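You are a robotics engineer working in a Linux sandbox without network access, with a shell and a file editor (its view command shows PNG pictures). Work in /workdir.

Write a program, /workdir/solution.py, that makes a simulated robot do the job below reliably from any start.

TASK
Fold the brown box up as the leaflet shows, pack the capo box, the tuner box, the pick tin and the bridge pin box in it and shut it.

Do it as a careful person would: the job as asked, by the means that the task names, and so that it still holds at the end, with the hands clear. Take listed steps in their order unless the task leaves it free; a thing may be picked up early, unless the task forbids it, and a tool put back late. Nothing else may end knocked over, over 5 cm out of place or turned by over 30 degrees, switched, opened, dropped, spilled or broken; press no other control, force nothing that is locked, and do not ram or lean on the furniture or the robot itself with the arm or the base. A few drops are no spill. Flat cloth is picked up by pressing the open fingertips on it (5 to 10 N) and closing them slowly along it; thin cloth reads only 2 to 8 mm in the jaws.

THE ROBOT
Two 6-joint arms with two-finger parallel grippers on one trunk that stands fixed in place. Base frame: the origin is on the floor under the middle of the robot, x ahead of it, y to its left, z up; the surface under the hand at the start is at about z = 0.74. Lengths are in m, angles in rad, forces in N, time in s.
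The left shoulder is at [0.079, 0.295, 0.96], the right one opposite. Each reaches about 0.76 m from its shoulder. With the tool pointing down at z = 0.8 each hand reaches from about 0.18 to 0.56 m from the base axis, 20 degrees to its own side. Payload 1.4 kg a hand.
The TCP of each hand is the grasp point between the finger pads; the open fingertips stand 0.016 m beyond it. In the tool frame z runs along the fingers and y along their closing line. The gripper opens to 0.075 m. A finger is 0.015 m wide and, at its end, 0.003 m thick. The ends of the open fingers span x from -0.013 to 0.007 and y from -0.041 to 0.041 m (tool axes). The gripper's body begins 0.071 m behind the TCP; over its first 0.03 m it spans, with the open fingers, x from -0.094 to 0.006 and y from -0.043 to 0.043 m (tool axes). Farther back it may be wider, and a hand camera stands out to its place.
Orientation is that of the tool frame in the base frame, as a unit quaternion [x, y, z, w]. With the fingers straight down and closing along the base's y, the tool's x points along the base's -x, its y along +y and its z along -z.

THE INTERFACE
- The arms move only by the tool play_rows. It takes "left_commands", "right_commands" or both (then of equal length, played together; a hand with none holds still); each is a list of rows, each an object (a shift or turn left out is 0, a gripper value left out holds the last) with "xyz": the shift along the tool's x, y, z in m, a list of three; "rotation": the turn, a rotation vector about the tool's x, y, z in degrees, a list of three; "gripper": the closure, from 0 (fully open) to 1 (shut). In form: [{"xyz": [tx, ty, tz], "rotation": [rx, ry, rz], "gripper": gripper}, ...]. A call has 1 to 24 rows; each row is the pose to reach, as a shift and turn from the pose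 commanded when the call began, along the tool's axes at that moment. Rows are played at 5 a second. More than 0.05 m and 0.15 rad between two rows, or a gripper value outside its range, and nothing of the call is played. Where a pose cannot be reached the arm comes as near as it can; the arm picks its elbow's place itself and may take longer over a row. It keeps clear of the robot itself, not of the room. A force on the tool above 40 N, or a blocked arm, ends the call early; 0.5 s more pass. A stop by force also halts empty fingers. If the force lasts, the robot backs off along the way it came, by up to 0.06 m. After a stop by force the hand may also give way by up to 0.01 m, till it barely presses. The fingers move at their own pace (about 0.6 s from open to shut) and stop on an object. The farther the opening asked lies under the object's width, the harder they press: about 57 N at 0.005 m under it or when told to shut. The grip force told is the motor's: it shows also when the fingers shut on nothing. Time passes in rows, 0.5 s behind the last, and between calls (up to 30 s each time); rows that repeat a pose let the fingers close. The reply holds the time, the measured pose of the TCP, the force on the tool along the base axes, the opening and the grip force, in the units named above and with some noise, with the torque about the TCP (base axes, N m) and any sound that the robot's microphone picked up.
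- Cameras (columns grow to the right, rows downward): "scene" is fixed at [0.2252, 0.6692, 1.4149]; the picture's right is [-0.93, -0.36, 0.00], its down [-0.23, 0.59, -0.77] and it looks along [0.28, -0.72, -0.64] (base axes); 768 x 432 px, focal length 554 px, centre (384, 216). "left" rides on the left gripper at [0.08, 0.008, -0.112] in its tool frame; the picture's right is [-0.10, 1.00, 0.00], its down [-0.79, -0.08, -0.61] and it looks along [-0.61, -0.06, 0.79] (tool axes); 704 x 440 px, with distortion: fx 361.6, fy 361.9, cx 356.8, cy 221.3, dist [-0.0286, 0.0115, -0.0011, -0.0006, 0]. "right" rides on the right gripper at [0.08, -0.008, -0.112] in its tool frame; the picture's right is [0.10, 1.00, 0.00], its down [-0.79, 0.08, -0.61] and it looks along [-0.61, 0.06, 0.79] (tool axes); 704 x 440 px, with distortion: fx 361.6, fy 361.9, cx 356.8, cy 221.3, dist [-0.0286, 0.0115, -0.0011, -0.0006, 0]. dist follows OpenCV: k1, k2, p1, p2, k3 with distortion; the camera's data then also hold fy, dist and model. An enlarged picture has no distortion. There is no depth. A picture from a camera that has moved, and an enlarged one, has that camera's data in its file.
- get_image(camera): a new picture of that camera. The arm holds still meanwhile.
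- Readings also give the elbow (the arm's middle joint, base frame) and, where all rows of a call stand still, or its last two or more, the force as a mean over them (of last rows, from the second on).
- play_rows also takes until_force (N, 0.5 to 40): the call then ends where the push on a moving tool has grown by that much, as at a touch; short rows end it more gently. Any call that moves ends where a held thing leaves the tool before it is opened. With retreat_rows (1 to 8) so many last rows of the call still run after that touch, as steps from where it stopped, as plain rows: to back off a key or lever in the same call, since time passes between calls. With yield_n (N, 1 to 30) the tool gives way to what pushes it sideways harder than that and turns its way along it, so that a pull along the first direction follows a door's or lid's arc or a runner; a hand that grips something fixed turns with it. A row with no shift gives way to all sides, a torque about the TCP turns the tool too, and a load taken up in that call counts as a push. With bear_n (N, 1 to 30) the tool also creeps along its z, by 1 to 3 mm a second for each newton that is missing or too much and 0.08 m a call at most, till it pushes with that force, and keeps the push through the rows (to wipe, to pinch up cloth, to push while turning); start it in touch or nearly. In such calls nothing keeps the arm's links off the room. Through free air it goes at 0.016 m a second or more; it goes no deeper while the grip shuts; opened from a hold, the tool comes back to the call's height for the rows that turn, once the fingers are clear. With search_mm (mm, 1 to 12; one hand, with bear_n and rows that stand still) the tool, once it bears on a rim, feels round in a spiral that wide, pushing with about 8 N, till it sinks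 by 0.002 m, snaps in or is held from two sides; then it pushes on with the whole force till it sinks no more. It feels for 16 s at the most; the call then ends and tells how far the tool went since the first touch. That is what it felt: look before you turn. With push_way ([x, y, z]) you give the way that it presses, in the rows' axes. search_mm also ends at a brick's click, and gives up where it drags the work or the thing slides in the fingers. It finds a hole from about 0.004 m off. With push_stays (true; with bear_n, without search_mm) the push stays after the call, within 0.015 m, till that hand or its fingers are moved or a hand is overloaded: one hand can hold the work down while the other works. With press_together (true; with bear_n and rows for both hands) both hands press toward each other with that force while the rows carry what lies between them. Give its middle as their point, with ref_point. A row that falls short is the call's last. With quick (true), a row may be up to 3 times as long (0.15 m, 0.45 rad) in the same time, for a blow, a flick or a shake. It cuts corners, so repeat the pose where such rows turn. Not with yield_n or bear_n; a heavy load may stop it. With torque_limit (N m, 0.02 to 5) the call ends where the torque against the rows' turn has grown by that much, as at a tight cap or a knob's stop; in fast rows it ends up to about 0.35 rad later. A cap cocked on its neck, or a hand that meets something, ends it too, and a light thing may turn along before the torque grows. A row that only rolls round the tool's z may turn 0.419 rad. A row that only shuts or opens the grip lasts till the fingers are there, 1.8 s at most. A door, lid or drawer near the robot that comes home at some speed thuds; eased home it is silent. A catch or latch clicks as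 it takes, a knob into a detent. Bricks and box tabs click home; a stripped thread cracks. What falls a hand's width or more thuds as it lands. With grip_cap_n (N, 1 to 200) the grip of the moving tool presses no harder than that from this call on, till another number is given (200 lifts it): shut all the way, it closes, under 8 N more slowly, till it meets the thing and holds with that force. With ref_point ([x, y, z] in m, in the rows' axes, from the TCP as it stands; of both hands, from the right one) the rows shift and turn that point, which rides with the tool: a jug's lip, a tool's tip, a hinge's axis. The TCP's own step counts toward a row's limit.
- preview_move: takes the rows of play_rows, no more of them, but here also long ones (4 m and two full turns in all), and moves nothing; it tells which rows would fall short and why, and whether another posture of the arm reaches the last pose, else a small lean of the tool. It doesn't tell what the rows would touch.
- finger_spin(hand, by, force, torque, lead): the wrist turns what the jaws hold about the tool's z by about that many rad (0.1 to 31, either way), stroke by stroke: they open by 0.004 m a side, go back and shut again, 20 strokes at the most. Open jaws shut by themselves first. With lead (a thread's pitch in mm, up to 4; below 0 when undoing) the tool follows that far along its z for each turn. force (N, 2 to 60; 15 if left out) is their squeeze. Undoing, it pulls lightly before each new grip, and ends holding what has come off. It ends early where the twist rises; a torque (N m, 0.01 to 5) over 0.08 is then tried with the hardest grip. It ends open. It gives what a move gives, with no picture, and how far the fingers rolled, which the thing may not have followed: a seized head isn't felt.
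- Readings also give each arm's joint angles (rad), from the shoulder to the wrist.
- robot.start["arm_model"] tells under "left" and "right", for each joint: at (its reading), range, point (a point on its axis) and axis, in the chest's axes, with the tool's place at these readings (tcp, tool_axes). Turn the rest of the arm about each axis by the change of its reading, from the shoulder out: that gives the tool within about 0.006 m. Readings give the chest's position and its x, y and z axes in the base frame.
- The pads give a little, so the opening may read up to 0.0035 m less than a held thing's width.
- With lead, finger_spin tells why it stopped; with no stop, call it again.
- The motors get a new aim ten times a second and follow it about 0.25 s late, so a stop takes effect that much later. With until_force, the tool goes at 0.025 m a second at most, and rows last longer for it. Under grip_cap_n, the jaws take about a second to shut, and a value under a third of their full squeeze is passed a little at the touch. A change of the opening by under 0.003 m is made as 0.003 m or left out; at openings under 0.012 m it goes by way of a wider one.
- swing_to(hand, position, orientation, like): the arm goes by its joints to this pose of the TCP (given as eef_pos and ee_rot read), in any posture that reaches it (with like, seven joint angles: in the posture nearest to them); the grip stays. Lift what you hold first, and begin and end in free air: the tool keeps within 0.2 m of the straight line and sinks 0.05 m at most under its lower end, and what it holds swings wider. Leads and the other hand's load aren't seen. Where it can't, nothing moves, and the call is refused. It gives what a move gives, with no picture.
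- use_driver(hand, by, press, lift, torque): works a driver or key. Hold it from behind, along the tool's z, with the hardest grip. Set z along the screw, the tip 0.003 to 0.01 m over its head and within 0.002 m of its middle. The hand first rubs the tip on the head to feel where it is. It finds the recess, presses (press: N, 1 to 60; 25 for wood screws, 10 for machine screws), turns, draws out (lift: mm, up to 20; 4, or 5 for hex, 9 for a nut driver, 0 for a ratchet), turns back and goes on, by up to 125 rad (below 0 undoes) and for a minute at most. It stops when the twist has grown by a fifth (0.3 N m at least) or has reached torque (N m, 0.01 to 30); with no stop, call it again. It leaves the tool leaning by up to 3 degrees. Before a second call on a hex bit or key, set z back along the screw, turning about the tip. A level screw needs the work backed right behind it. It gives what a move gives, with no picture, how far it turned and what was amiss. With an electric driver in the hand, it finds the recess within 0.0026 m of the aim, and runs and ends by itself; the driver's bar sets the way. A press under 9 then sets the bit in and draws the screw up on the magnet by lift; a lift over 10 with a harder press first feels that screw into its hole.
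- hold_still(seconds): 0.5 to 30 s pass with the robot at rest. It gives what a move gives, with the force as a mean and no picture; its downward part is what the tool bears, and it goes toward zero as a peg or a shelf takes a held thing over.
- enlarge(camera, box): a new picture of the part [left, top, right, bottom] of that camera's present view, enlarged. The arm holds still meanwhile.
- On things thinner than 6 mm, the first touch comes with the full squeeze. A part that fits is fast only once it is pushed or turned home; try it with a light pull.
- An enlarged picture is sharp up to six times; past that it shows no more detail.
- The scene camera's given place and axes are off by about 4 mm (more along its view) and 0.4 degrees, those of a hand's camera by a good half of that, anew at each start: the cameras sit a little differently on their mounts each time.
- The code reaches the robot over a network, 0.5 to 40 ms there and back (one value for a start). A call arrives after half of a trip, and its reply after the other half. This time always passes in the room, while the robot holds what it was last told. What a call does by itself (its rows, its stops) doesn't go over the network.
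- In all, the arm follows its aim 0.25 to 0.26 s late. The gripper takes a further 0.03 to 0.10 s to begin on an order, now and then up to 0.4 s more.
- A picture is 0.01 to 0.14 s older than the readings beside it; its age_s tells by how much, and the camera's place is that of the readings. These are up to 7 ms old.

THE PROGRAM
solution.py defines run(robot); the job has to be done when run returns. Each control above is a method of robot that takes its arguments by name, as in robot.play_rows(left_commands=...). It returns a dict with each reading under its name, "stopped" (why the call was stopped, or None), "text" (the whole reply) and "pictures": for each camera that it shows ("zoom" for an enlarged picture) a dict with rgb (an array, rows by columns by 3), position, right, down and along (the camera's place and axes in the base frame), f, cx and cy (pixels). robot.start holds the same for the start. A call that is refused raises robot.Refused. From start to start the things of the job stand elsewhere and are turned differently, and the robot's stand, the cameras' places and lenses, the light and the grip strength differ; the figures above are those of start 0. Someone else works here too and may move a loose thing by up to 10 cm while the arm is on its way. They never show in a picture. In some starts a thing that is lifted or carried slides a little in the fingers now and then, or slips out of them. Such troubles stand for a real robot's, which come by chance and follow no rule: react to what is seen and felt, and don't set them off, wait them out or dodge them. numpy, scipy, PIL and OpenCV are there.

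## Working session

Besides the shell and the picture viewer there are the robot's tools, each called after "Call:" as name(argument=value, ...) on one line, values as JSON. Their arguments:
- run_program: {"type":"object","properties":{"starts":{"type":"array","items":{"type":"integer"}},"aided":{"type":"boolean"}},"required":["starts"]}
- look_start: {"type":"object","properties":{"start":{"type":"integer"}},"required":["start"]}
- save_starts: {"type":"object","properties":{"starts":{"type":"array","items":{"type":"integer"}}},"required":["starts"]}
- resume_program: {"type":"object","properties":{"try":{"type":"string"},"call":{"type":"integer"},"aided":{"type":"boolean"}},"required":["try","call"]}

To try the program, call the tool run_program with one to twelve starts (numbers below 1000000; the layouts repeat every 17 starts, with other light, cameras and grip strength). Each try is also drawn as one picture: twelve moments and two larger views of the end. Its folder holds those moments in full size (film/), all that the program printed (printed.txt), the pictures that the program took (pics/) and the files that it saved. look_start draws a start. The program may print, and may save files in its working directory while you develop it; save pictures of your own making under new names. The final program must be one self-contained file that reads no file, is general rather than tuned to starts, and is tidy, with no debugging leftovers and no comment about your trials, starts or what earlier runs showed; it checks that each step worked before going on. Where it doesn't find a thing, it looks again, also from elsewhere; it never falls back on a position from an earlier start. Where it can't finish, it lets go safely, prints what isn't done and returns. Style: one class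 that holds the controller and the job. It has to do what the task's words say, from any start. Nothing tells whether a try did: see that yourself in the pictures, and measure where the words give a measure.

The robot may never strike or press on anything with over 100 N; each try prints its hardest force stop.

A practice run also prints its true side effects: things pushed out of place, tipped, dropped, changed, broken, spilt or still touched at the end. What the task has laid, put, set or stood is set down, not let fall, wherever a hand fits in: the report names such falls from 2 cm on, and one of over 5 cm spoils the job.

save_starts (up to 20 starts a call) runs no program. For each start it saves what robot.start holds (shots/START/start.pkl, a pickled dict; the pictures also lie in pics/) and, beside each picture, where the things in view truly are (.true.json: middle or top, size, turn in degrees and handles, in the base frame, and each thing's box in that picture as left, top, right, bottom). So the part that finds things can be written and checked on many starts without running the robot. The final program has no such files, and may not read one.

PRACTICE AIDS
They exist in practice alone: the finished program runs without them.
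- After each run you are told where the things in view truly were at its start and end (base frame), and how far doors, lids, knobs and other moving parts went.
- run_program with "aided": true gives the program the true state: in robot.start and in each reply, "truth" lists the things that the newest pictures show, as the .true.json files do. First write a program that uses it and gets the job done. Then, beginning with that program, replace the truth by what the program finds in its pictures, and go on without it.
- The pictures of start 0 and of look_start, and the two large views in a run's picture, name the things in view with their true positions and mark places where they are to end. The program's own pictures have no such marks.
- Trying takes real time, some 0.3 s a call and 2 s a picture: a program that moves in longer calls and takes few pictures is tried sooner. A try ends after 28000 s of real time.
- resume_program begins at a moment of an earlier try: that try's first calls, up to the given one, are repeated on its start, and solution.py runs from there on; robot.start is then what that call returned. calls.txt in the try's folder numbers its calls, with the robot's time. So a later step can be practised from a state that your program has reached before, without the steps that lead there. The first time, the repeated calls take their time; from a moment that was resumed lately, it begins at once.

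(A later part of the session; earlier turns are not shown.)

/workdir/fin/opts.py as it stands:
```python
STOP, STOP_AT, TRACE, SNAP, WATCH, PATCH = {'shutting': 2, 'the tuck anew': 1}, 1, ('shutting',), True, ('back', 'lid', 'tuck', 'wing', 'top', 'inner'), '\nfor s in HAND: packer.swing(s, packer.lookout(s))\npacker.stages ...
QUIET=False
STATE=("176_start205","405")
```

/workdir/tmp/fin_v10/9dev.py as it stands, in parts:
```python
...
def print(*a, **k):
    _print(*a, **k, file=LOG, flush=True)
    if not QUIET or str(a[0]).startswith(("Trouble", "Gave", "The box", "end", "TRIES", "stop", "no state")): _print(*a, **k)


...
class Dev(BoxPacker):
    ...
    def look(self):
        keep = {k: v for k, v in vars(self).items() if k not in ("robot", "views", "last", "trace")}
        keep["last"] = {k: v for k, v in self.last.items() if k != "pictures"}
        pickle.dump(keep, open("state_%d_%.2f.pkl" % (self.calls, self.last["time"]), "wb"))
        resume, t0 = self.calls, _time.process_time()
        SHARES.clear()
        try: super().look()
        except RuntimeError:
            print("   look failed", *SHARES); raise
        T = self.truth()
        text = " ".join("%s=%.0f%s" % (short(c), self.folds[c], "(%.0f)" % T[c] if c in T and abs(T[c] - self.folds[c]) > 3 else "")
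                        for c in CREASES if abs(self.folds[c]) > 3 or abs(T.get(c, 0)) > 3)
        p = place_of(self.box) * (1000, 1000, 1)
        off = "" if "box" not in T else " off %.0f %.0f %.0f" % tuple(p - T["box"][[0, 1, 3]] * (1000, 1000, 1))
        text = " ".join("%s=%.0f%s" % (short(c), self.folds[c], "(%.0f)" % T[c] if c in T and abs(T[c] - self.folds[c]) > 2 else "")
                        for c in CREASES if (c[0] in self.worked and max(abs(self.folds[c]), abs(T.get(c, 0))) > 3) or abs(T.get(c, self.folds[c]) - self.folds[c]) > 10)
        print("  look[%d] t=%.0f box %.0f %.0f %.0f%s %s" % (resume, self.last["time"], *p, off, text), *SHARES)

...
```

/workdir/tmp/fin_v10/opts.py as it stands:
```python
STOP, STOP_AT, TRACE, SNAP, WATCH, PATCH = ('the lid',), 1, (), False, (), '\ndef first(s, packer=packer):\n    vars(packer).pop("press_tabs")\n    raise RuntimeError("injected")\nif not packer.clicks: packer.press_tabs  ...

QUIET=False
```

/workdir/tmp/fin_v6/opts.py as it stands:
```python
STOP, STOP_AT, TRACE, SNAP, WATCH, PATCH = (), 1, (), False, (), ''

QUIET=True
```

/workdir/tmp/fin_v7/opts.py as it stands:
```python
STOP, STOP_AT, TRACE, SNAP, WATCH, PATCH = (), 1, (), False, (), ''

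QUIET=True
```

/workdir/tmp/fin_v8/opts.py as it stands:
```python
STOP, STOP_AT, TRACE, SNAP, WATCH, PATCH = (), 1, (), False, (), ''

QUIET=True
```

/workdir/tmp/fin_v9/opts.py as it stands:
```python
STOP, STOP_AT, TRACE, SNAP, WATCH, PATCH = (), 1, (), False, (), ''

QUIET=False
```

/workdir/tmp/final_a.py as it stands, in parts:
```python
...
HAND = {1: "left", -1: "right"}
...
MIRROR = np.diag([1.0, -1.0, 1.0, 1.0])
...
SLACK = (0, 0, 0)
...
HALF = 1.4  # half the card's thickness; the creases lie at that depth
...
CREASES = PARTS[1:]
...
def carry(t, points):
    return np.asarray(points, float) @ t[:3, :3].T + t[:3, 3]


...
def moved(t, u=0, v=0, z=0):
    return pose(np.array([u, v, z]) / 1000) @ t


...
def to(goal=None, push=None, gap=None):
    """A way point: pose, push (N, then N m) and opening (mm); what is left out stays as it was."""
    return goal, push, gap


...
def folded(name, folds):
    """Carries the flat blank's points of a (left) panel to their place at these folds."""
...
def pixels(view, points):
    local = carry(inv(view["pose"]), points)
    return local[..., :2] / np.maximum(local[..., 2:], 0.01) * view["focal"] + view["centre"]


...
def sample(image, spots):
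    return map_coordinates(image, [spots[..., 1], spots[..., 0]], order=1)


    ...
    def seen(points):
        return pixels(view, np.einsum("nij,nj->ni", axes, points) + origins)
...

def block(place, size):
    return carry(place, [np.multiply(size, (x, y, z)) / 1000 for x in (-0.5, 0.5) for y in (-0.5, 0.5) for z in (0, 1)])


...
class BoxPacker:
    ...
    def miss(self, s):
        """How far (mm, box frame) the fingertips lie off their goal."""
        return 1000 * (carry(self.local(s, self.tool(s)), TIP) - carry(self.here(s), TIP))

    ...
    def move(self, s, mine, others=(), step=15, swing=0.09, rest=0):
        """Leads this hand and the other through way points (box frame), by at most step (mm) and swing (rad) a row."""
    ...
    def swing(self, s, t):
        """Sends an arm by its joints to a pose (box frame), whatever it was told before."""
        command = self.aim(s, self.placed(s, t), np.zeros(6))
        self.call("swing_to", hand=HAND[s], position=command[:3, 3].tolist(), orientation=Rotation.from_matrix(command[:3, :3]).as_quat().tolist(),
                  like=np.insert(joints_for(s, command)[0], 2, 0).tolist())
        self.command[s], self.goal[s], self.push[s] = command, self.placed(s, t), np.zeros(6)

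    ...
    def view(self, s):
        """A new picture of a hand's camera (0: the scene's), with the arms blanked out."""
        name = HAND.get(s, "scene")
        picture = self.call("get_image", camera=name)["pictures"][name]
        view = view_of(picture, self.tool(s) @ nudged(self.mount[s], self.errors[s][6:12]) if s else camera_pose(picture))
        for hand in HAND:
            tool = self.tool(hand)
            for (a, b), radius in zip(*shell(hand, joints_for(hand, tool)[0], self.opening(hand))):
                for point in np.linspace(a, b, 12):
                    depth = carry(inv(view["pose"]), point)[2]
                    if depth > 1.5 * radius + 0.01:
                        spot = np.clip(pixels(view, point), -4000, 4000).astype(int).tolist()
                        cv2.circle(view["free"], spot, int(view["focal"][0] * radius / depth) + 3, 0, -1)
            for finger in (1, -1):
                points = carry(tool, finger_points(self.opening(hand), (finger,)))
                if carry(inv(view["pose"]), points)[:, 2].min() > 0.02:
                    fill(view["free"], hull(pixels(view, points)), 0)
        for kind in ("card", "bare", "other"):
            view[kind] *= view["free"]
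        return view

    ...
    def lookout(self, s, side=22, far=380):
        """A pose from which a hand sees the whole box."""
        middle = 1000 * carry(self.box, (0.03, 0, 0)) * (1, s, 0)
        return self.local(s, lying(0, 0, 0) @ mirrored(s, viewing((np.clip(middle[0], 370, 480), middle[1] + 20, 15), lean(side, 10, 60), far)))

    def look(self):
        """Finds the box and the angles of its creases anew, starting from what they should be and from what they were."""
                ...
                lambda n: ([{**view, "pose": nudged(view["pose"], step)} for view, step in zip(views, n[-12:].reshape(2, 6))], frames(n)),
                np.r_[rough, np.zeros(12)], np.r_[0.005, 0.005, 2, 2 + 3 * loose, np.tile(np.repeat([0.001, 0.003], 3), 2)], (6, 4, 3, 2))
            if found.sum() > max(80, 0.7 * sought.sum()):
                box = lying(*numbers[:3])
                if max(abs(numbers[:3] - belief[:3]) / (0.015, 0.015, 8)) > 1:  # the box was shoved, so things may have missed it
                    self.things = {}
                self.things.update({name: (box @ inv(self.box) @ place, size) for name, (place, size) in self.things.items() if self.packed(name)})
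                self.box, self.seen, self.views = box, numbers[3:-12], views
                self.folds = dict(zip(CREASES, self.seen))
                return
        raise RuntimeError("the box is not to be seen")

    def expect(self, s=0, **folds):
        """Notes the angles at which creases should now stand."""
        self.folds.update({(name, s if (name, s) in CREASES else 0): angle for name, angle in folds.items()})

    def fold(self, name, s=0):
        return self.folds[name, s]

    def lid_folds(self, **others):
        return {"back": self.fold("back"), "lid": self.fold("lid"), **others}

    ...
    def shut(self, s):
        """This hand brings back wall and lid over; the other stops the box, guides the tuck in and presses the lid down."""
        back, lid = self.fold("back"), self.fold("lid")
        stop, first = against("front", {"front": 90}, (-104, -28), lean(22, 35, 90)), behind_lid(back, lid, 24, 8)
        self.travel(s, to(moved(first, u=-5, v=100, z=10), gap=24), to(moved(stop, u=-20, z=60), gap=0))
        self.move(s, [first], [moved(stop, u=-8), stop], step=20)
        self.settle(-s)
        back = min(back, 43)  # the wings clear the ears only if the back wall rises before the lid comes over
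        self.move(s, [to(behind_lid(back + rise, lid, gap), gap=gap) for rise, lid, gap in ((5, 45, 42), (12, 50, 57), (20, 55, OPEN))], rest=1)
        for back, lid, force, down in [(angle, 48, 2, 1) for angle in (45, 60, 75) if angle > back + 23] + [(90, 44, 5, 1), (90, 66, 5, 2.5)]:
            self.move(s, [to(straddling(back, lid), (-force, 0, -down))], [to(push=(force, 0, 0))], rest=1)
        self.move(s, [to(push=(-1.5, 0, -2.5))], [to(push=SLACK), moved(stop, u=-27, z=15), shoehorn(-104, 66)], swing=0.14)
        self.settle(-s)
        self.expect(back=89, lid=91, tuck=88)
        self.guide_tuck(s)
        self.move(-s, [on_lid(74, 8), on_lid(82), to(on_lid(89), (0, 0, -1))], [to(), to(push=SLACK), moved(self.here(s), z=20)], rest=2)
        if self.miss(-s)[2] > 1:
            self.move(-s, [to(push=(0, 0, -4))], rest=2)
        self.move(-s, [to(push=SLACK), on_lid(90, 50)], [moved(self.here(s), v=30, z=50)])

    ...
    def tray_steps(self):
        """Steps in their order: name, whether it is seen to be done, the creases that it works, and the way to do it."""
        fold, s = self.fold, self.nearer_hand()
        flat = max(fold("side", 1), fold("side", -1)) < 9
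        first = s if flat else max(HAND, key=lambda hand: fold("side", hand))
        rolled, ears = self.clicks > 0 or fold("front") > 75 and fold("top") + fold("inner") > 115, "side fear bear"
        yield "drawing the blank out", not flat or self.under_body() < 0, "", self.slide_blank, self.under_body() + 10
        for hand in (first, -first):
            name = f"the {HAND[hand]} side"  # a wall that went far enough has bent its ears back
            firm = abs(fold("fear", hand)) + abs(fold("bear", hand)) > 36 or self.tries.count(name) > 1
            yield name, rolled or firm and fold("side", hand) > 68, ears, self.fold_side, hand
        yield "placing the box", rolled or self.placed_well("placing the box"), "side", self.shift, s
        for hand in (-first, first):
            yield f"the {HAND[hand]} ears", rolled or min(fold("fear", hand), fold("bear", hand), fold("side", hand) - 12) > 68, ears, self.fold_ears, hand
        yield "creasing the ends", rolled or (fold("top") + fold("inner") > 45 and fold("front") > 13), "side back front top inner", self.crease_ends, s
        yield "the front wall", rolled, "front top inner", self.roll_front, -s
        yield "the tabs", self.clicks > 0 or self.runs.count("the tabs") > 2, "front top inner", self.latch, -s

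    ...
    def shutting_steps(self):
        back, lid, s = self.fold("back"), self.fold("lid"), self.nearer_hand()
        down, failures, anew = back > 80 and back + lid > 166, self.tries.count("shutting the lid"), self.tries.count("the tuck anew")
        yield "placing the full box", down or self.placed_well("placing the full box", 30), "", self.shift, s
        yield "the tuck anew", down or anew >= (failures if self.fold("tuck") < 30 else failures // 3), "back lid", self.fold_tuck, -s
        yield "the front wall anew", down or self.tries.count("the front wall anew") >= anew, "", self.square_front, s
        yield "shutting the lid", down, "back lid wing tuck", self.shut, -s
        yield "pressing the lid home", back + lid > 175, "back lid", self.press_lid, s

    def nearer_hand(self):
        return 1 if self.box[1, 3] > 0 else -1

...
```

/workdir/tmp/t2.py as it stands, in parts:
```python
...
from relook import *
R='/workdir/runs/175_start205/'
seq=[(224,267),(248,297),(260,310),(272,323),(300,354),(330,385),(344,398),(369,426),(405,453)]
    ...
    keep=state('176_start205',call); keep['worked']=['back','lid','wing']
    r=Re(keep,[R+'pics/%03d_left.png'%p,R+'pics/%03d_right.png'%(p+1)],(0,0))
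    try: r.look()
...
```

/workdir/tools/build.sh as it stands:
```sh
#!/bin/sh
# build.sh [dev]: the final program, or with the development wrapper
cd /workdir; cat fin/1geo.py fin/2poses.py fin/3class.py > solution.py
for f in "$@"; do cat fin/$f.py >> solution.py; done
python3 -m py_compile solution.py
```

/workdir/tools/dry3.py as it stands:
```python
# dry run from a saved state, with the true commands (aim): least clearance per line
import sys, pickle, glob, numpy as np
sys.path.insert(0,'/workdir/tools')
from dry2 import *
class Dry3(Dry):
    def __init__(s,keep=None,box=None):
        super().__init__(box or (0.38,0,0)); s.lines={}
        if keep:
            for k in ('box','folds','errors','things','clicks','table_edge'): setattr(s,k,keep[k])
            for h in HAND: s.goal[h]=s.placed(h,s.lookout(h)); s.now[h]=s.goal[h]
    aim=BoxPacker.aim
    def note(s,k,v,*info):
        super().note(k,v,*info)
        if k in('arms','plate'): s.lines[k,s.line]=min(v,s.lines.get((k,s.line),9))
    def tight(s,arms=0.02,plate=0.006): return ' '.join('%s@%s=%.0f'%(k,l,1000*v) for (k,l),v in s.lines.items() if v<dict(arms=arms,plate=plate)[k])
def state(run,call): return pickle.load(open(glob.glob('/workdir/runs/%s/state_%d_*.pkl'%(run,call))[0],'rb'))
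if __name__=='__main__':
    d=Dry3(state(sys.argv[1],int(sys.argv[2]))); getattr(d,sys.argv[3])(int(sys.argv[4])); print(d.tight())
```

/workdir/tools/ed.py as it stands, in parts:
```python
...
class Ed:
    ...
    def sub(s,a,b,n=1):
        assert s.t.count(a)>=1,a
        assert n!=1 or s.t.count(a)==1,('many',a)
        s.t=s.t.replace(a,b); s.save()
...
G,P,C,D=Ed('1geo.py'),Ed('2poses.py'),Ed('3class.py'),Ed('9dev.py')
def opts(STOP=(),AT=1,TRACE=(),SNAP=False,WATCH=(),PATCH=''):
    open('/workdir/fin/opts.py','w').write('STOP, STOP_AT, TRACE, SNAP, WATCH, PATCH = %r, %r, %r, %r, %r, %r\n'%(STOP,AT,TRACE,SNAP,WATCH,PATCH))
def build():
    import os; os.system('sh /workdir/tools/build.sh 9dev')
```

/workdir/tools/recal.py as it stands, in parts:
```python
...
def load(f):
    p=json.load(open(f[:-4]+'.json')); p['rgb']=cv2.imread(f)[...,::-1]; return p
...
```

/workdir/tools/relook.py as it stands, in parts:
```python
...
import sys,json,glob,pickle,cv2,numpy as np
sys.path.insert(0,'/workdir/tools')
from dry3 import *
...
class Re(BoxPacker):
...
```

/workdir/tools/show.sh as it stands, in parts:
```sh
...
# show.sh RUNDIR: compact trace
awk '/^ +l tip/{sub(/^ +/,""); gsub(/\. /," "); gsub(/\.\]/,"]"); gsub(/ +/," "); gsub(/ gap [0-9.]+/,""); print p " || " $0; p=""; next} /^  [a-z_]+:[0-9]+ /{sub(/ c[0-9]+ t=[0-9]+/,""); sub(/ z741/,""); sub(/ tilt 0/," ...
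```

```bash
cd /workdir && sh tools/build.sh && cat > tmp/wingset.py <<'E'
import sys,re,os; sys.path.insert(0,'/workdir/tools')
os.environ['OMP_NUM_THREADS']='1'
from relook import *
from multiprocessing import Pool
cv2.setNumThreads(1)
def jobs():
    for R in sorted(glob.glob('/workdir/runs/1[456][0679]_start*')):
        if R.split('/')[-1][:3] not in ('146','149','150','157','166'): continue
        names=set(os.listdir(R+'/pics')); pairs=[n for n in range(10,900) if '%03d_left.png'%n in names and '%03d_right.png'%(n+1) in names]
        k=0; step=''; L=[]
        for line in open(R+'/log.txt'):
            if line.startswith('=='): step=line[3:].strip()
            m=re.match(r'\s+look\[(\d+)\]',line)
            if m or 'look failed' in line:
                k+=len(re.findall(r'\d+/\d+',line))
                if m and k<=len(pairs): L.append((step,int(m.group(1)),pairs[k-1]))
        if k!=len(pairs): print('skip',R,k,len(pairs)); continue
        last=[l for l in L if l[0].startswith('packing')][-1:]
        for step,call,p in [l for l in L if 'wing' in l[0]]+last: yield R,R,step,call,p
    for call,p in [(224,267),(248,297),(260,310),(272,323),(300,354),(330,385),(405,453)]: yield '/workdir/runs/176_start205','/workdir/runs/175_start205','bad wing',call,p
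def do(j):
    S,R,step,call,p=j
    try:
        keep=pickle.load(open(glob.glob(S+'/state_%d_*'%call)[0],'rb')); keep.setdefault('runs',[])
        T={t['name']:t.get('now') for t in keep['last'].get('truth',[])}
        r=Re(keep,[R+'/pics/%03d_left.png'%p,R+'/pics/%03d_right.png'%(p+1)],(0,0)); r.look()
    except Exception as e: print(j,repr(e)); return
    truth={1:T.get('brown box left lid wing'),-1:73 if S!=R and p>290 else T.get('brown box right lid wing')}
    return dict(R=R,p=p,step=step,box=r.box,folds=r.folds,truth=truth,views=[{**{k:v[k] for k in ('pose','focal','centre')},'light':v['light'].astype(np.float16),'free':v['free'].astype(np.uint8)} for v in r.views])
J=list(jobs()); print(len(J))
with Pool(2) as P: out=[o for o in P.map(do,J) if o]
pickle.dump(out,open('/workdir/tmp/wingset.pkl','wb')); print(len(out))
E
time python3 tmp/wingset.py
```

```text
skip /workdir/runs/146_start85 0 23
skip /workdir/runs/146_start86 0 23
skip /workdir/runs/146_start87 0 20
skip /workdir/runs/146_start88 0 20
skip /workdir/runs/146_start90 0 18
skip /workdir/runs/146_start91 0 20
skip /workdir/runs/146_start92 0 22
skip /workdir/runs/146_start93 0 22
skip /workdir/runs/146_start94 0 21
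skip /workdir/runs/146_start95 0 21
skip /workdir/runs/146_start96 0 22
skip /workdir/runs/146_start97 0 19
skip /workdir/runs/149_start100 0 20
skip /workdir/runs/149_start101 0 19
skip /workdir/runs/149_start102 0 22
skip /workdir/runs/149_start103 0 21
skip /workdir/runs/149_start104 0 21
skip /workdir/runs/149_start105 0 20
skip /workdir/runs/149_start106 0 21
skip /workdir/runs/149_start107 0 18
skip /workdir/runs/149_start108 0 2
skip /workdir/runs/149_start109 0 19
skip /workdir/runs/149_start98 0 19
skip /workdir/runs/149_start99 0 19
skip /workdir/runs/150_start108 0 21
skip /workdir/runs/150_start110 0 22
skip /workdir/runs/150_start111 0 19
skip /workdir/runs/150_start112 0 21
skip /workdir/runs/150_start113 0 15
skip /workdir/runs/150_start114 0 19
skip /workdir/runs/150_start115 0 21
skip /workdir/runs/150_start116 0 19
skip /workdir/runs/150_start117 0 19
skip /workdir/runs/150_start118 0 19
skip /workdir/runs/150_start119 0 33
skip /workdir/runs/150_start78 0 21
82
82
real	0m39.203s
user	1m11.120s
sys	0m0.492s
```

```bash
cd /workdir && sed -i "s|k+=len(re.findall(r'\\\\d+/\\\\d+',line))|k+=len(re.findall(r'\\\\d+/\\\\d+',line)) or 1|" tmp/wingset.py && grep -n "k+=" tmp/wingset.py && python3 tmp/wingset.py | tail -12 && cat > tmp/wing1.py <<'E'
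import sys; sys.path.insert(0,'/workdir/tools')
from relook import *
def wing_angle(view, box, folds, s, show=False):
    angles=np.arange(30,121,1.0); edge=np.column_stack([np.linspace(163,215,27),np.full(27,116.9),np.full(27,HALF)])/1000
    base={'back':folds['back',0],'lid':folds['lid',0]}
    light=np.array([np.log(sample(view['light'].astype(np.float32),pixels(view,carry(box@(MIRROR if s<0 else np.eye(4))@folded('wing',{**base,'wing':a}),edge)))+1e-3).mean() for a in angles])
    dark=np.minimum(light[:-12],light[12:])-light[6:-6]
    if show: print((100*(light-light.max())).round()[::2])
    k=dark.argmax(); rest=dark[abs(np.arange(len(dark))-k)>7].max()
    return angles[6+k],dark[k],rest
if __name__=='__main__':
    D=pickle.load(open('/workdir/tmp/wingset.pkl','rb')); E=[]
    for d in D:
        for s,v in zip((1,-1),d['views']):
            T=d['truth'][s]
            if T is None or T<30: continue
            a,c,r=wing_angle(v,d['box'],d['folds'],s); E.append((a-T,c,r,T))
            if abs(a-T)>5 or 'bad' in d['step'] or c<0.08 or T<86: print(d['R'][14:],d['p'],d['step'],s,'true',T,'got',a,'contrast %.2f rest %.2f'%(c,r))
    E=np.array(E); print(len(E)); print(np.percentile(E,[0,2,10,50,90,98,100],axis=0).round(2).tolist())
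E
python3 tmp/wing1.py
```

```text
15:                k+=len(re.findall(r'\d+/\d+',line)) or 1
skip /workdir/runs/149_start108 0 2
skip /workdir/runs/150_start111 20 19
skip /workdir/runs/150_start113 6 15
194
194
146_start85 486 packing the bridge pin box 1 true 92.7 got 100.0 contrast 0.18 rest 0.07
146_start87 265 the left wing +1 1 true 92.5 got 98.0 contrast 0.24 rest 0.07
146_start87 466 packing the bridge pin box -1 true 89.5 got 90.0 contrast 0.07 rest 0.03
146_start88 265 the left wing +1 1 true 91.6 got 98.0 contrast 0.25 rest 0.06
146_start88 294 the right wing -1 1 true 87.6 got 94.0 contrast 0.24 rest 0.06
146_start90 457 packing the bridge pin box -1 true 93.0 got 90.0 contrast 0.05 rest 0.03
146_start91 262 the left wing +1 1 true 91.2 got 97.0 contrast 0.33 rest 0.07
146_start91 289 the right wing -1 -1 true 88.3 got 95.0 contrast 0.13 rest 0.05
146_start91 442 packing the bridge pin box -1 true 88.3 got 89.0 contrast 0.07 rest 0.04
146_start92 484 packing the bridge pin box 1 true 89.3 got 91.0 contrast 0.08 rest 0.06
146_start92 484 packing the bridge pin box -1 true 88.7 got 90.0 contrast 0.08 rest 0.04
146_start93 293 the left wing +1 1 true 91.8 got 98.0 contrast 0.28 rest 0.07
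146_start93 324 the right wing -1 1 true 91.8 got 98.0 contrast 0.26 rest 0.06
146_start93 324 the right wing -1 -1 true 91.2 got 97.0 contrast 0.09 rest 0.04
146_start93 472 packing the bridge pin box -1 true 91.2 got 91.0 contrast 0.07 rest 0.04
146_start94 297 the right wing -1 1 true 89.1 got 95.0 contrast 0.18 rest 0.06
146_start94 297 the right wing -1 -1 true 90.5 got 97.0 contrast 0.17 rest 0.04
146_start95 278 the left wing +1 1 true 88.9 got 91.0 contrast 0.07 rest 0.04
146_start95 311 the right wing -1 1 true 86.9 got 87.0 contrast 0.06 rest 0.03
146_start95 455 packing the bridge pin box -1 true 91.6 got 92.0 contrast 0.07 rest 0.05
146_start96 265 the left wing +1 1 true 91.6 got 95.0 contrast 0.07 rest 0.06
146_start96 293 the right wing -1 1 true 90.1 got 94.0 contrast 0.06 rest 0.06
146_start96 482 packing the tuner box -1 true 91.7 got 91.0 contrast 0.03 rest 0.02
146_start97 265 the left wing +1 1 true 92.8 got 99.0 contrast 0.33 rest 0.07
146_start97 297 the right wing -1 -1 true 90.2 got 96.0 contrast 0.14 rest 0.04
149_start100 267 the left wing +1 1 true 89.7 got 95.0 contrast 0.19 rest 0.05
149_start100 457 packing the bridge pin box 1 true 88.6 got 94.0 contrast 0.13 rest 0.04
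149_start101 290 the right wing -1 -1 true 89.5 got 93.0 contrast 0.05 rest 0.03
149_start101 434 packing the bridge pin box 1 true 90.3 got 96.0 contrast 0.17 rest 0.06
149_start101 434 packing the bridge pin box -1 true 89.4 got 56.0 contrast 0.01 rest 0.01
149_start102 298 the right wing -1 -1 true 90.0 got 96.0 contrast 0.22 rest 0.04
149_start102 487 packing the bridge pin box 1 true 90.3 got 97.0 contrast 0.14 rest 0.05
149_start103 279 the right wing -1 1 true 85.3 got 86.0 contrast 0.27 rest 0.06
149_start103 461 packing the bridge pin box 1 true 85.2 got 87.0 contrast 0.28 rest 0.05
149_start104 264 the left wing +1 1 true 92.2 got 100.0 contrast 0.16 rest 0.06
149_start104 295 the right wing -1 1 true 90.3 got 98.0 contrast 0.15 rest 0.06
149_start104 491 packing the bridge pin box -1 true 89.5 got 88.0 contrast 0.06 rest 0.03
149_start105 263 the left wing +1 1 true 92.1 got 100.0 contrast 0.15 rest 0.04
149_start105 293 the right wing -1 1 true 90.0 got 98.0 contrast 0.14 rest 0.05
149_start105 443 packing the bridge pin box -1 true 88.3 got 88.0 contrast 0.02 rest 0.02
149_start106 264 the left wing +1 1 true 91.4 got 98.0 contrast 0.20 rest 0.06
149_start106 294 the right wing -1 1 true 90.7 got 98.0 contrast 0.20 rest 0.06
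149_start106 294 the right wing -1 -1 true 91.2 got 97.0 contrast 0.13 rest 0.06
149_start106 457 packing the bridge pin box 1 true 90.7 got 96.0 contrast 0.20 rest 0.05
149_start106 457 packing the bridge pin box -1 true 91.2 got 90.0 contrast 0.06 rest 0.02
149_start107 279 the right wing -1 -1 true 89.6 got 92.0 contrast 0.07 rest 0.04
149_start107 434 packing the bridge pin box -1 true 89.5 got 53.0 contrast 0.02 rest 0.01
149_start109 297 the right wing -1 -1 true 90.6 got 96.0 contrast 0.12 rest 0.06
149_start98 270 the left wing +1 1 true 93.8 got 100.0 contrast 0.21 rest 0.06
149_start98 302 the right wing -1 1 true 93.7 got 100.0 contrast 0.19 rest 0.07
149_start98 302 the right wing -1 -1 true 92.5 got 98.0 contrast 0.16 rest 0.05
149_start99 270 the left wing +1 1 true 90.9 got 96.0 contrast 0.31 rest 0.06
149_start99 464 packing the bridge pin box -1 true 90.6 got 55.0 contrast 0.03 rest 0.02
150_start108 321 the right wing -1 1 true 89.6 got 96.0 contrast 0.22 rest 0.07
150_start110 467 packing the bridge pin box -1 true 93.4 got 93.0 contrast 0.07 rest 0.05
150_start112 287 the left wing +1 1 true 91.1 got 97.0 contrast 0.18 rest 0.04
150_start112 321 the right wing -1 -1 true 93.4 got 99.0 contrast 0.10 rest 0.05
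150_start112 467 packing the bridge pin box -1 true 93.4 got 94.0 contrast 0.06 rest 0.04
150_start114 264 the left wing +1 1 true 90.6 got 98.0 contrast 0.28 rest 0.06
150_start114 296 the right wing -1 1 true 90.6 got 98.0 contrast 0.28 rest 0.06
150_start114 296 the right wing -1 -1 true 92.7 got 98.0 contrast 0.17 rest 0.05
150_start115 478 packing the bridge pin box -1 true 89.1 got 88.0 contrast 0.08 rest 0.04
150_start116 269 the left wing +1 1 true 90.5 got 96.0 contrast 0.21 rest 0.06
150_start116 299 the right wing -1 1 true 90.5 got 98.0 contrast 0.20 rest 0.06
150_start116 299 the right wing -1 -1 true 93.3 got 99.0 contrast 0.15 rest 0.06
150_start117 302 the right wing -1 -1 true 92.6 got 98.0 contrast 0.16 rest 0.06
150_start119 262 the left wing +1 1 true 92.8 got 99.0 contrast 0.24 rest 0.07
150_start119 293 the right wing -1 1 true 92.8 got 101.0 contrast 0.21 rest 0.08
150_start119 293 the right wing -1 -1 true 92.6 got 99.0 contrast 0.19 rest 0.06
150_start119 482 packing the bridge pin box -1 true 92.3 got 93.0 contrast 0.06 rest 0.03
150_start78 280 the left wing +1 1 true 90.2 got 92.0 contrast 0.07 rest 0.06
150_start78 312 the right wing -1 1 true 90.1 got 92.0 contrast 0.06 rest 0.06
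157_start120 459 packing the bridge pin box 1 true 87.2 got 86.0 contrast 0.06 rest 0.03
157_start121 258 the left wing +1 1 true 91.5 got 101.0 contrast 0.17 rest 0.07
157_start121 289 the right wing -1 1 true 91.4 got 105.0 contrast 0.13 rest 0.06
157_start121 446 packing the bridge pin box 1 true 91.4 got 99.0 contrast 0.20 rest 0.07
157_start121 446 packing the bridge pin box -1 true 89.2 got 89.0 contrast 0.08 rest 0.03
157_start122 451 packing the bridge pin box -1 true 86.8 got 85.0 contrast 0.04 rest 0.04
157_start123 274 the left wing +1 1 true 88.4 got 95.0 contrast 0.28 rest 0.05
157_start123 306 the right wing -1 1 true 88.3 got 94.0 contrast 0.27 rest 0.05
157_start123 306 the right wing -1 -1 true 90.9 got 96.0 contrast 0.11 rest 0.05
157_start123 473 packing the bridge pin box -1 true 90.9 got 91.0 contrast 0.04 rest 0.03
157_start126 263 the left wing +1 1 true 90.3 got 96.0 contrast 0.16 rest 0.06
157_start126 295 the right wing -1 1 true 89.6 got 95.0 contrast 0.16 rest 0.07
157_start126 451 packing the bridge pin box -1 true 91.5 got 91.0 contrast 0.05 rest 0.03
157_start127 298 the left wing +1 1 true 89.8 got 96.0 contrast 0.25 rest 0.05
157_start127 328 the right wing -1 1 true 89.2 got 95.0 contrast 0.24 rest 0.06
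157_start127 328 the right wing -1 -1 true 88.5 got 97.0 contrast 0.16 rest 0.05
157_start128 445 packing the bridge pin box -1 true 90.0 got 91.0 contrast 0.07 rest 0.03
157_start129 301 the left wing +1 1 true 87.8 got 93.0 contrast 0.27 rest 0.05
157_start129 503 packing the bridge pin box -1 true 90.6 got 90.0 contrast 0.05 rest 0.03
157_start130 256 the left wing +1 1 true 91.4 got 94.0 contrast 0.07 rest 0.05
157_start130 282 the right wing -1 1 true 91.3 got 94.0 contrast 0.06 rest 0.05
157_start130 282 the right wing -1 -1 true 90.3 got 95.0 contrast 0.07 rest 0.04
157_start130 439 packing the bridge pin box 1 true 91.4 got 94.0 contrast 0.06 rest 0.05
157_start130 439 packing the bridge pin box -1 true 90.2 got 91.0 contrast 0.05 rest 0.04
166_start132 263 the left wing +1 1 true 91.7 got 98.0 contrast 0.21 rest 0.06
166_start132 291 the right wing -1 1 true 91.7 got 99.0 contrast 0.20 rest 0.06
166_start134 269 the left wing +1 1 true 90.7 got 97.0 contrast 0.15 rest 0.06
166_start134 301 the right wing -1 1 true 89.4 got 96.0 contrast 0.14 rest 0.05
166_start134 452 packing the bridge pin box 1 true 89.6 got 95.0 contrast 0.13 rest 0.05
166_start134 452 packing the bridge pin box -1 true 91.4 got 90.0 contrast 0.06 rest 0.05
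166_start135 297 the right wing -1 -1 true 88.7 got 94.0 contrast 0.12 rest 0.05
166_start137 265 the left wing +1 1 true 91.4 got 97.0 contrast 0.27 rest 0.05
166_start137 294 the right wing -1 1 true 89.0 got 95.0 contrast 0.26 rest 0.05
166_start137 456 packing the bridge pin box -1 true 90.2 got 88.0 contrast 0.07 rest 0.02
166_start138 269 the left wing +1 1 true 92.0 got 99.0 contrast 0.17 rest 0.06
166_start138 299 the right wing -1 1 true 92.0 got 101.0 contrast 0.15 rest 0.07
166_start138 299 the right wing -1 -1 true 90.2 got 92.0 contrast 0.06 rest 0.03
166_start138 453 packing the bridge pin box -1 true 90.1 got 88.0 contrast 0.03 rest 0.02
166_start140 479 packing the bridge pin box -1 true 87.6 got 86.0 contrast 0.05 rest 0.02
166_start141 454 packing the bridge pin box -1 true 93.8 got 92.0 contrast 0.06 rest 0.04
175_start205 267 bad wing 1 true 91.6 got 97.0 contrast 0.24 rest 0.06
175_start205 297 bad wing 1 true 89.4 got 94.0 contrast 0.22 rest 0.06
175_start205 297 bad wing -1 true 73 got 74.0 contrast 0.43 rest 0.01
175_start205 310 bad wing 1 true 89.4 got 94.0 contrast 0.18 rest 0.05
175_start205 310 bad wing -1 true 73 got 72.0 contrast 0.33 rest 0.01
175_start205 323 bad wing -1 true 73 got 73.0 contrast 0.32 rest 0.01
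175_start205 354 bad wing 1 true 89.4 got 92.0 contrast 0.19 rest 0.04
175_start205 354 bad wing -1 true 73 got 74.0 contrast 0.29 rest 0.00
175_start205 385 bad wing 1 true 89.4 got 93.0 contrast 0.18 rest 0.05
175_start205 385 bad wing -1 true 73 got 73.0 contrast 0.30 rest 0.01
175_start205 453 bad wing 1 true 89.4 got 94.0 contrast 0.16 rest 0.05
175_start205 453 bad wing -1 true 73 got 72.0 contrast 0.28 rest 0.01
282
[[-36.5, 0.01, 0.0, 73.0], [-2.55, 0.04, 0.01, 80.56], [-0.69, 0.07, 0.03, 87.6], [3.4, 0.17, 0.05, 90.25], [6.3, 0.28, 0.07, 92.5], [7.94, 0.32, 0.07, 93.44], [13.6, 0.43, 0.08, 93.8]]
```

```bash
cd /workdir && python3 - <<'E'
import sys; sys.path.insert(0,'/workdir/tools')
from ed import *
G.sub('''def block(place, size):''','''def wing_fold(view, box, folds):
    """A folded wing does not show in the outline; its angle is told by the dark line of its cut edge, where that is seen."""
    angles, edge = np.arange(30, 121), np.linspace((163, 116.9, HALF), (215, 116.9, HALF), 27) / 1000
    lines = np.array([pixels(view, carry(box @ folded("wing", {**folds, "wing": angle}), edge)) for angle in angles])
    light = np.log(sample(view["light"], lines) + 1).mean(1)
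    dark = np.minimum(light[:-12], light[12:]) - light[6:-6]
    return angles[6 + dark.argmax()] if dark.max() > 0.12 else folds["wing"]


def block(place, size):''')
C.sub('''                self.folds = dict(zip(CREASES, self.seen))
                return
''','''                self.folds = dict(zip(CREASES, self.seen))
                for s, view in zip(HAND, views):
                    if "wing" in self.worked and self.fold("wing", s) > 30 and self.fold("back") < 70:
                        self.expect(s, wing=wing_fold(view, box @ (MIRROR if s < 0 else np.eye(4)), self.lid_folds(wing=self.fold("wing", s))))
                return
''')
C.sub('''        self.move(s, [to(push=(-1.5, 0, -2.5))], [to(push=SLACK), moved(stop''','''        if self.miss(s)[2] > 8:
            self.move(s, [to(push=(-5, 0, -6))], rest=2)
        if self.miss(s)[2] > 8:
            raise RuntimeError("the lid does not come down")
        self.move(s, [to(push=(-1.5, 0, -2.5))], [to(push=SLACK), moved(stop''')
C.sub('''        yield "the tuck anew", down''','''        for hand in HAND:
            name = f"the {HAND[hand]} wing anew"
            yield name, down or self.tries.count(name) >= (failures if fold("wing", hand) < 85 else failures // 4), "back lid wing", self.fold_wing, hand
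        yield "the tuck anew", down''')
C.sub('''        back, lid, s = self.fold("back"), self.fold("lid"), self.nearer_hand()
        down, failures''','''        fold, s = self.fold, self.nearer_hand()
        back, lid = fold("back"), fold("lid")
        down, failures''')
C.sub('''(failures if self.fold("tuck") < 30''','''(failures if fold("tuck") < 30''')
opts(STOP={'the tuck':1},TRACE=('the right wing',),SNAP=True,WATCH=('back','lid','wing'),PATCH='''
for s in HAND: packer.swing(s, packer.lookout(s))
''')
open('/workdir/fin/opts.py','a').write('QUIET=False\nSTATE=("176_start205","224")\n')
build()
E
```

```text
(no output)
```

Call:
resume_program(try="175_start205", call=230, aided=true)

```text
start 205: the program ran to its end; ended at 458 s after 44 calls; force stops 0; side effects: none; picture: runs/178_start205/film.png
truly, at the start (base frame, m): brown box middle [0.463, 0.014, 0.741], turned -99.0 degrees; capo box middle [0.413, 0.232, 0.749], turned -27.0 degrees; brown box inside top [0.465, 0.013, 0.743], turned -99.0 degrees; tuner box middle [0.37, -0.255, 0.749], turned 92.0 degrees; pick tin middle [0.612, 0.182, 0.748], turned -154.0 degrees; bridge pin box middle [0.57, -0.189, 0.748], turned -2.0 degrees; brown box right front ear middle [0.353, -0.08, 0.741], turned to -0.0 degrees (shut 90.0, open 0.0); brown box left front ear middle [0.386, 0.136, 0.741], turned to -0.0 degrees (shut 90.0, open 0.0); brown box inner wall middle [0.321, 0.035, 0.741], turned to 0.0 degrees (shut 90.0, open 0.0); brown box right side middle [0.447, -0.094, 0.741], turned to 0.0 degrees (shut 90.0, open 0.0); brown box wall top middle [0.347, 0.031, 0.741], turned to -0.0 degrees (shut 90.0, open 0.0); brown box front wall middle [0.372, 0.027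, 0.741], turned to -0.0 degrees (shut 90.0, open 0.0); brown box left side middle [0.479, 0.122, 0.741], turned to 0.0 degrees (shut 90.0, open 0.0); brown box right back ear middle [0.537, -0.108, 0.741], turned to 0.0 degrees (shut 90.0, open 0.0); power lead middle [0.352, -0.362, 0.743]; power plug middle [0.46, -0.341, 0.746], turned -90.0 degrees
truly, at the end (base frame, m): brown box middle [0.392, 0.007, 0.741], turned -90.0 degrees; capo box middle [0.339, 0.241, 0.749], turned -30.0 degrees; brown box inside top [0.394, 0.007, 0.743], turned -90.0 degrees; tuner box middle [0.37, -0.255, 0.749], turned 92.0 degrees; pick tin middle [0.612, 0.182, 0.748], turned -154.0 degrees; bridge pin box middle [0.57, -0.189, 0.748], turned -2.0 degrees; brown box right lid wing middle [0.477, -0.076, 0.839], turned to 88.2 degrees (shut 90.0, open 0.0); brown box left lid wing middle [0.478, 0.089, 0.839], turned to 89.3 degrees (shut 90.0, open 0.0); brown box right side middle [0.392, -0.08, 0.764], turned to 88.8 degrees (shut 90.0, open 0.0); brown box left side middle [0.393, 0.093, 0.764], turned to 89.3 degrees (shut 90.0, open 0.0); brown box lid flap middle [0.494, 0.006, 0.918], turned to 1.1 degrees (shut 90.0, open 0.0); brown box right front ear middle [0.326, -0.052, 0.765], turned to 89.6 degrees (shut 90.0, open 0.0); brown box left front ear middle [0.327, 0.065, 0.764], turned to 89.6 degrees (shut 90.0, open 0.0); brown box wall top middle [0.326, 0.007, 0.787], turned to 76.0 degrees (shut 90.0, open 0.0); brown box right back ear middle [0.46, -0.055, 0.764], turned to 85.4 degrees (shut 90.0, open 0.0); brown box lid middle [0.494, 0.006, 0.836], turned to 47.1 degrees (shut 90.0, open 0.0)
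truly, parts that move: brown box right front ear turns from 90 (shut) to 0 (open) degrees: -0 at the start, -76.5 to 161.7 on the way, 89.6 at the end; brown box left front ear turns from 90 (shut) to 0 (open) degrees: -0 at the start, -78.9 to 163.2 on the way, 89.6 at the end; brown box inner wall turns from 90 (shut) to 0 (open) degrees: 0 at the start, -1.3 to 128.1 on the way, 102.8 at the end; brown box right side turns from 90 (shut) to 0 (open) degrees: 0 at the start, 0 to 160.3 on the way, 88.8 at the end; brown box wall top turns from 90 (shut) to 0 (open) degrees: -0 at the start, -1.2 to 80 on the way, 76 at the end; brown box front wall turns from 90 (shut) to 0 (open) degrees: -0 at the start, -6.4 to 90.7 on the way, 89.5 at the end; brown box left side turns from 90 (shut) to 0 (open) degrees: 0 at the start, 0 to 161 on the way, 89.3 at the end; brown box right back ear turns from 90 (shut) to 0 (open) degrees: 0 at the start, -76.4 to 167.6 on the way, 85.4 at the end
ap 2.3 | r tip [102. 146. 108.] err [0. 1. 1.] gap 39.5
  fold_wing:1249 c241 t=432 box 389 13 z741 yaw -1 tilt 0 Lwing=92 lid=53 back=38
         l tip [102.  56. 139.] err [ 2. -1. -1.] gap 2.3 | r tip [ 98. 103. 105.] err [-3. -1. -2.] gap 39.5
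  fold_wing:1251 c244 t=437 box 386 15 z742 yaw -1 tilt 0 Rwing=112 Lwing=92 lid=55 back=36
         l tip [101.  57. 137.] err [ 1.  0. -3.] gap 2.3 | r tip [ 82.  73. 107.] err [ 2. -0.  1.] gap 2.1
  fold_wing:1252 c246 t=440 box 383 11 z742 yaw -1 tilt 0 Rwing=56 Lwing=92 lid=55 back=35
         l tip [ 98.  52. 137.] err [-2. -5. -3.] gap 2.3 | r tip [ 48. 103. 104.] err [-0. -0. -3.] gap 23.9
  fold_wing:1253 c248 t=443 box 383 11 z742 yaw -1 tilt 0 Rwing=56 Lwing=92 lid=55 back=35
         l tip [ 98.  52. 137.] err [-2. -5. -3.] gap 2.3 | r tip [ 96. 106. 108.] err [-0. -2.  1.] gap 33.1
  fold_wing:1256 c252 t=446 box 384 13 z742 yaw -2 tilt 0 Rwing=93 Lwing=92 lid=54 back=37
         l tip [ 99.  54. 137.] err [-1. -3. -3.] gap 2.3 | r tip [ 96.  87. 110.] err [-1. -0.  3.] gap 33.1
  fold_wing:1256 c254 t=447 box 389 -3 z745 yaw -2 tilt 2 Rwing=138 Lwing=92 lid=50 back=41
         l tip [101.  43. 142.] err [  0. -14.   2.] gap 2.3 | r tip [ 89.  54. 116.] err [ -6. -20.   9.] gap 27.7
  fold_wing:1256 c256 t=448 box 388 -5 z746 yaw -3 tilt 3 Rwing=150 lid=48 Lwing=92 back=42
         l tip [100.  41. 144.] err [ -1. -16.   4.] gap 2.3 | r tip [ 90.  44. 118.] err [ -2. -16.  11.] gap 22.0
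  fold_wing:1256 c258 t=449 box 389 -1 z746 yaw -3 tilt 3 Rwing=154 lid=48 Lwing=92 back=43
         l tip [100.  45. 143.] err [ -1. -12.   3.] gap 2.3 | r tip [ 93.  41. 118.] err [  0. -11.  11.] gap 19.4
  fold_wing:1256 c260 t=451 box 388 -1 z746 yaw -2 tilt 3 Rwing=164 lid=48 Lwing=92 back=43
         l tip [100.  47. 143.] err [ -1. -10.   3.] gap 2.3 | r tip [ 96.  42. 118.] err [  1. -10.  11.] gap 13.1
  fold_wing:1257 c262 t=453 box 390 5 z744 yaw -2 tilt 1 Rwing=88 Lwing=92 lid=48 back=44
         l tip [101.  50. 142.] err [ 1. -7.  2.] gap 2.3 | r tip [ 81. 125. 104.] err [ 1. -0. -2.] gap 59.7
  fold_wing:1258 c264 t=455 box 392 7 z741 yaw 0 tilt 0 Rwing=88 Lwing=89 lid=47 back=43
         l tip [103.  87. 170.] err [ 3. -1. -1.] gap 29.6 | r tip [ 81. 125. 104.] err [ 1. -0. -2.] gap 59.7
  look[265] t=458 box 389 -0 -0 off -3 -7 -0 back=45(43) lid=45(47) Lwing=94(89) Rwing=89 667/687
stop before the tuck
end c268 t=458 box 392 7 z741 yaw 0 tilt 0 Rwing=88 Lwing=89 lid=47 back=43
TRIES {} troubles ()
```

```bash
cd /workdir && cut -c1-170 runs/178_start205/log.txt | head -40
```

```text
  look[226] t=421 box 386 5 -2 off -3 -8 -1 back=45 lid=46 Lwing=98(92) 616/631
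== the right wing -1
  travel:807 c230 t=424 box 389 13 z741 yaw -1 tilt 0 Lwing=92 lid=47 back=43
         l tip [ 98.  88. 171.] err [-2.  0.  0.] gap 30.0 | r tip [100. 147. 106.] err [-1.  2. -1.] gap 39.5
  fold_wing:1244 c231 t=425 box 389 13 z741 yaw -1 tilt 0 Lwing=92 lid=47 back=43
         l tip [ 96.  56. 141.] err [-4. -1.  1.] gap 30.0 | r tip [101. 146. 107.] err [-0.  1.  0.] gap 39.5
  fold_wing:1247 c239 t=431 box 389 13 z741 yaw -1 tilt 0 Lwing=92 lid=53 back=39
         l tip [101.  56. 138.] err [ 1. -1. -2.] gap 2.3 | r tip [102. 146. 108.] err [0. 1. 1.] gap 39.5
  fold_wing:1249 c241 t=432 box 389 13 z741 yaw -1 tilt 0 Lwing=92 lid=53 back=38
         l tip [102.  56. 139.] err [ 2. -1. -1.] gap 2.3 | r tip [ 98. 103. 105.] err [-3. -1. -2.] gap 39.5
  fold_wing:1251 c244 t=437 box 386 15 z742 yaw -1 tilt 0 Rwing=112 Lwing=92 lid=55 back=36
         l tip [101.  57. 137.] err [ 1.  0. -3.] gap 2.3 | r tip [ 82.  73. 107.] err [ 2. -0.  1.] gap 2.1
  fold_wing:1252 c246 t=440 box 383 11 z742 yaw -1 tilt 0 Rwing=56 Lwing=92 lid=55 back=35
         l tip [ 98.  52. 137.] err [-2. -5. -3.] gap 2.3 | r tip [ 48. 103. 104.] err [-0. -0. -3.] gap 23.9
  fold_wing:1253 c248 t=443 box 383 11 z742 yaw -1 tilt 0 Rwing=56 Lwing=92 lid=55 back=35
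         l tip [ 98.  52. 137.] err [-2. -5. -3.] gap 2.3 | r tip [ 96. 106. 108.] err [-0. -2.  1.] gap 33.1
  fold_wing:1256 c252 t=446 box 384 13 z742 yaw -2 tilt 0 Rwing=93 Lwing=92 lid=54 back=37
         l tip [ 99.  54. 137.] err [-1. -3. -3.] gap 2.3 | r tip [ 96.  87. 110.] err [-1. -0.  3.] gap 33.1
  fold_wing:1256 c254 t=447 box 389 -3 z745 yaw -2 tilt 2 Rwing=138 Lwing=92 lid=50 back=41
         l tip [101.  43. 142.] err [  0. -14.   2.] gap 2.3 | r tip [ 89.  54. 116.] err [ -6. -20.   9.] gap 27.7
  fold_wing:1256 c256 t=448 box 388 -5 z746 yaw -3 tilt 3 Rwing=150 lid=48 Lwing=92 back=42
         l tip [100.  41. 144.] err [ -1. -16.   4.] gap 2.3 | r tip [ 90.  44. 118.] err [ -2. -16.  11.] gap 22.0
  fold_wing:1256 c258 t=449 box 389 -1 z746 yaw -3 tilt 3 Rwing=154 lid=48 Lwing=92 back=43
         l tip [100.  45. 143.] err [ -1. -12.   3.] gap 2.3 | r tip [ 93.  41. 118.] err [  0. -11.  11.] gap 19.4
  fold_wing:1256 c260 t=451 box 388 -1 z746 yaw -2 tilt 3 Rwing=164 lid=48 Lwing=92 back=43
         l tip [100.  47. 143.] err [ -1. -10.   3.] gap 2.3 | r tip [ 96.  42. 118.] err [  1. -10.  11.] gap 13.1
  fold_wing:1257 c262 t=453 box 390 5 z744 yaw -2 tilt 1 Rwing=88 Lwing=92 lid=48 back=44
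         l tip [101.  50. 142.] err [ 1. -7.  2.] gap 2.3 | r tip [ 81. 125. 104.] err [ 1. -0. -2.] gap 59.7
  fold_wing:1258 c264 t=455 box 392 7 z741 yaw 0 tilt 0 Rwing=88 Lwing=89 lid=47 back=43
         l tip [103.  87. 170.] err [ 3. -1. -1.] gap 29.6 | r tip [ 81. 125. 104.] err [ 1. -0. -2.] gap 59.7
  look[265] t=458 box 389 -0 -0 off -3 -7 -0 back=45(43) lid=45(47) Lwing=94(89) Rwing=89 667/687
stop before the tuck
end c268 t=458 box 392 7 z741 yaw 0 tilt 0 Rwing=88 Lwing=89 lid=47 back=43
TRIES {} troubles ()
```

```bash
cd /workdir && python3 - <<'E'
import sys; sys.path.insert(0,'/workdir/tools')
from ed import *
opts(STOP={'shutting':4},TRACE=('the right wing',),SNAP=True,WATCH=('back','lid','tuck','wing'),PATCH='''
for s in HAND: packer.swing(s, packer.lookout(s))
packer.stages = ["shutting_steps"]
''')
open('/workdir/fin/opts.py','a').write('QUIET=True\nSTATE=("176_start205","405")\n')
build()
E
```

```text
(no output)
```

Call:
resume_program(try="175_start205", call=408, aided=true)

```text
start 205: the program ran to its end; ended at 922 s after 212 calls; force stops 0; side effects: none; picture: runs/179_start205/film.png
truly, at the start (base frame, m): brown box middle [0.463, 0.014, 0.741], turned -99.0 degrees; capo box middle [0.413, 0.232, 0.749], turned -27.0 degrees; brown box inside top [0.465, 0.013, 0.743], turned -99.0 degrees; tuner box middle [0.37, -0.255, 0.749], turned 92.0 degrees; pick tin middle [0.612, 0.182, 0.748], turned -154.0 degrees; bridge pin box middle [0.57, -0.189, 0.748], turned -2.0 degrees; brown box right front ear middle [0.353, -0.08, 0.741], turned to -0.0 degrees (shut 90.0, open 0.0); brown box left front ear middle [0.386, 0.136, 0.741], turned to -0.0 degrees (shut 90.0, open 0.0); brown box inner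 wall middle [0.321, 0.035, 0.741], turned to 0.0 degrees (shut 90.0, open 0.0); brown box right side middle [0.447, -0.094, 0.741], turned to 0.0 degrees (shut 90.0, open 0.0); brown box wall top middle [0.347, 0.031, 0.741], turned to -0.0 degrees (shut 90.0, open 0.0); brown box front wall middle [0.372, 0.027, 0.741], turned to -0.0 degrees (shut 90.0, open 0.0); brown box left side middle [0.479, 0.122, 0.741], turned to 0.0 degrees (shut 90.0, open 0.0); brown box right back ear middle [0.537, -0.108, 0.741], turned to 0.0 degrees (shut 90.0, open 0.0); power lead middle [0.352, -0.362, 0.743]; power plug middle [0.46, -0.341, 0.746], turned -90.0 degrees
truly, at the end (base frame, m): brown box middle [0.396, -0.024, 0.741], turned -94.0 degrees; capo box middle [0.364, 0.009, 0.752], turned -84.0 degrees; brown box inside top [0.398, -0.024, 0.743], turned -94.0 degrees; tuner box middle [0.416, -0.064, 0.752], turned 88.0 degrees; pick tin middle [0.414, 0.018, 0.751], turned 88.0 degrees; bridge pin box middle [0.365, -0.069, 0.751], turned 93.0 degrees; brown box left lid wing middle [0.405, 0.057, 0.776], turned to 92.7 degrees (shut 90.0, open 0.0); brown box right lid wing middle [0.394, -0.106, 0.776], turned to 91.1 degrees (shut 90.0, open 0.0); brown box left side middle [0.402, 0.063, 0.764], turned to 89.2 degrees (shut 90.0, open 0.0); brown box right side middle [0.39, -0.111, 0.764], turned to 89.0 degrees (shut 90.0, open 0.0); brown box left front ear middle [0.334, 0.039, 0.764], turned to 89.6 degrees (shut 90.0, open 0.0); brown box right front ear middle [0.326, -0.078, 0.764], turned to 89.6 degrees (shut 90.0, open 0.0); brown box wall top middle [0.33, -0.019, 0.787], turned to 83.8 degrees (shut 90.0, open 0.0); brown box lid middle [0.404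, -0.025, 0.792], turned to 88.2 degrees (shut 90.0, open 0.0); brown box lid flap middle [0.339, -0.02, 0.78], turned to 89.9 degrees (shut 90.0, open 0.0); brown box right back ear middle [0.458, -0.09, 0.764], turned to 89.3 degrees (shut 90.0, open 0.0)
truly, parts that move: brown box right front ear turns from 90 (shut) to 0 (open) degrees: -0 at the start, -0 to 90.2 on the way, 89.6 at the end; brown box left front ear turns from 90 (shut) to 0 (open) degrees: -0 at the start, -0 to 90.2 on the way, 89.6 at the end; brown box inner wall turns from 90 (shut) to 0 (open) degrees: 0 at the start, 0 to 98.3 on the way, 95.2 at the end; brown box right side turns from 90 (shut) to 0 (open) degrees: 0 at the start, 0 to 89 on the way, 89 at the end; brown box wall top turns from 90 (shut) to 0 (open) degrees: -0 at the start, -0 to 85.4 on the way, 83.8 at the end; brown box front wall turns from 90 (shut) to 0 (open) degrees: -0 at the start, -0 to 90.7 on the way, 89.4 at the end; brown box left side turns from 90 (shut) to 0 (open) degrees: 0 at the start, 0 to 89.2 on the way, 89.2 at the end; brown box right back ear turns from 90 (shut) to 0 (open) degrees: 0 at the start, 0 to 90.1 on the way, 89.3 at the end
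Trouble with shutting the lid: the lid does not come down
Trouble with shutting the lid: the lid does not come down
The box is folded, packed and shut.
end c617 t=922 box 396 -24 z741 yaw -4 tilt 0 Lwing=93 Rwing=91 lid=88 tuck=90 back=87
TRIES {'packing the pick tin': 2, 'shutting the lid': 3, 'the right wing anew': 2, 'placing the full box': 2} troubles ('shutting the lid', 'shutting the lid')
```

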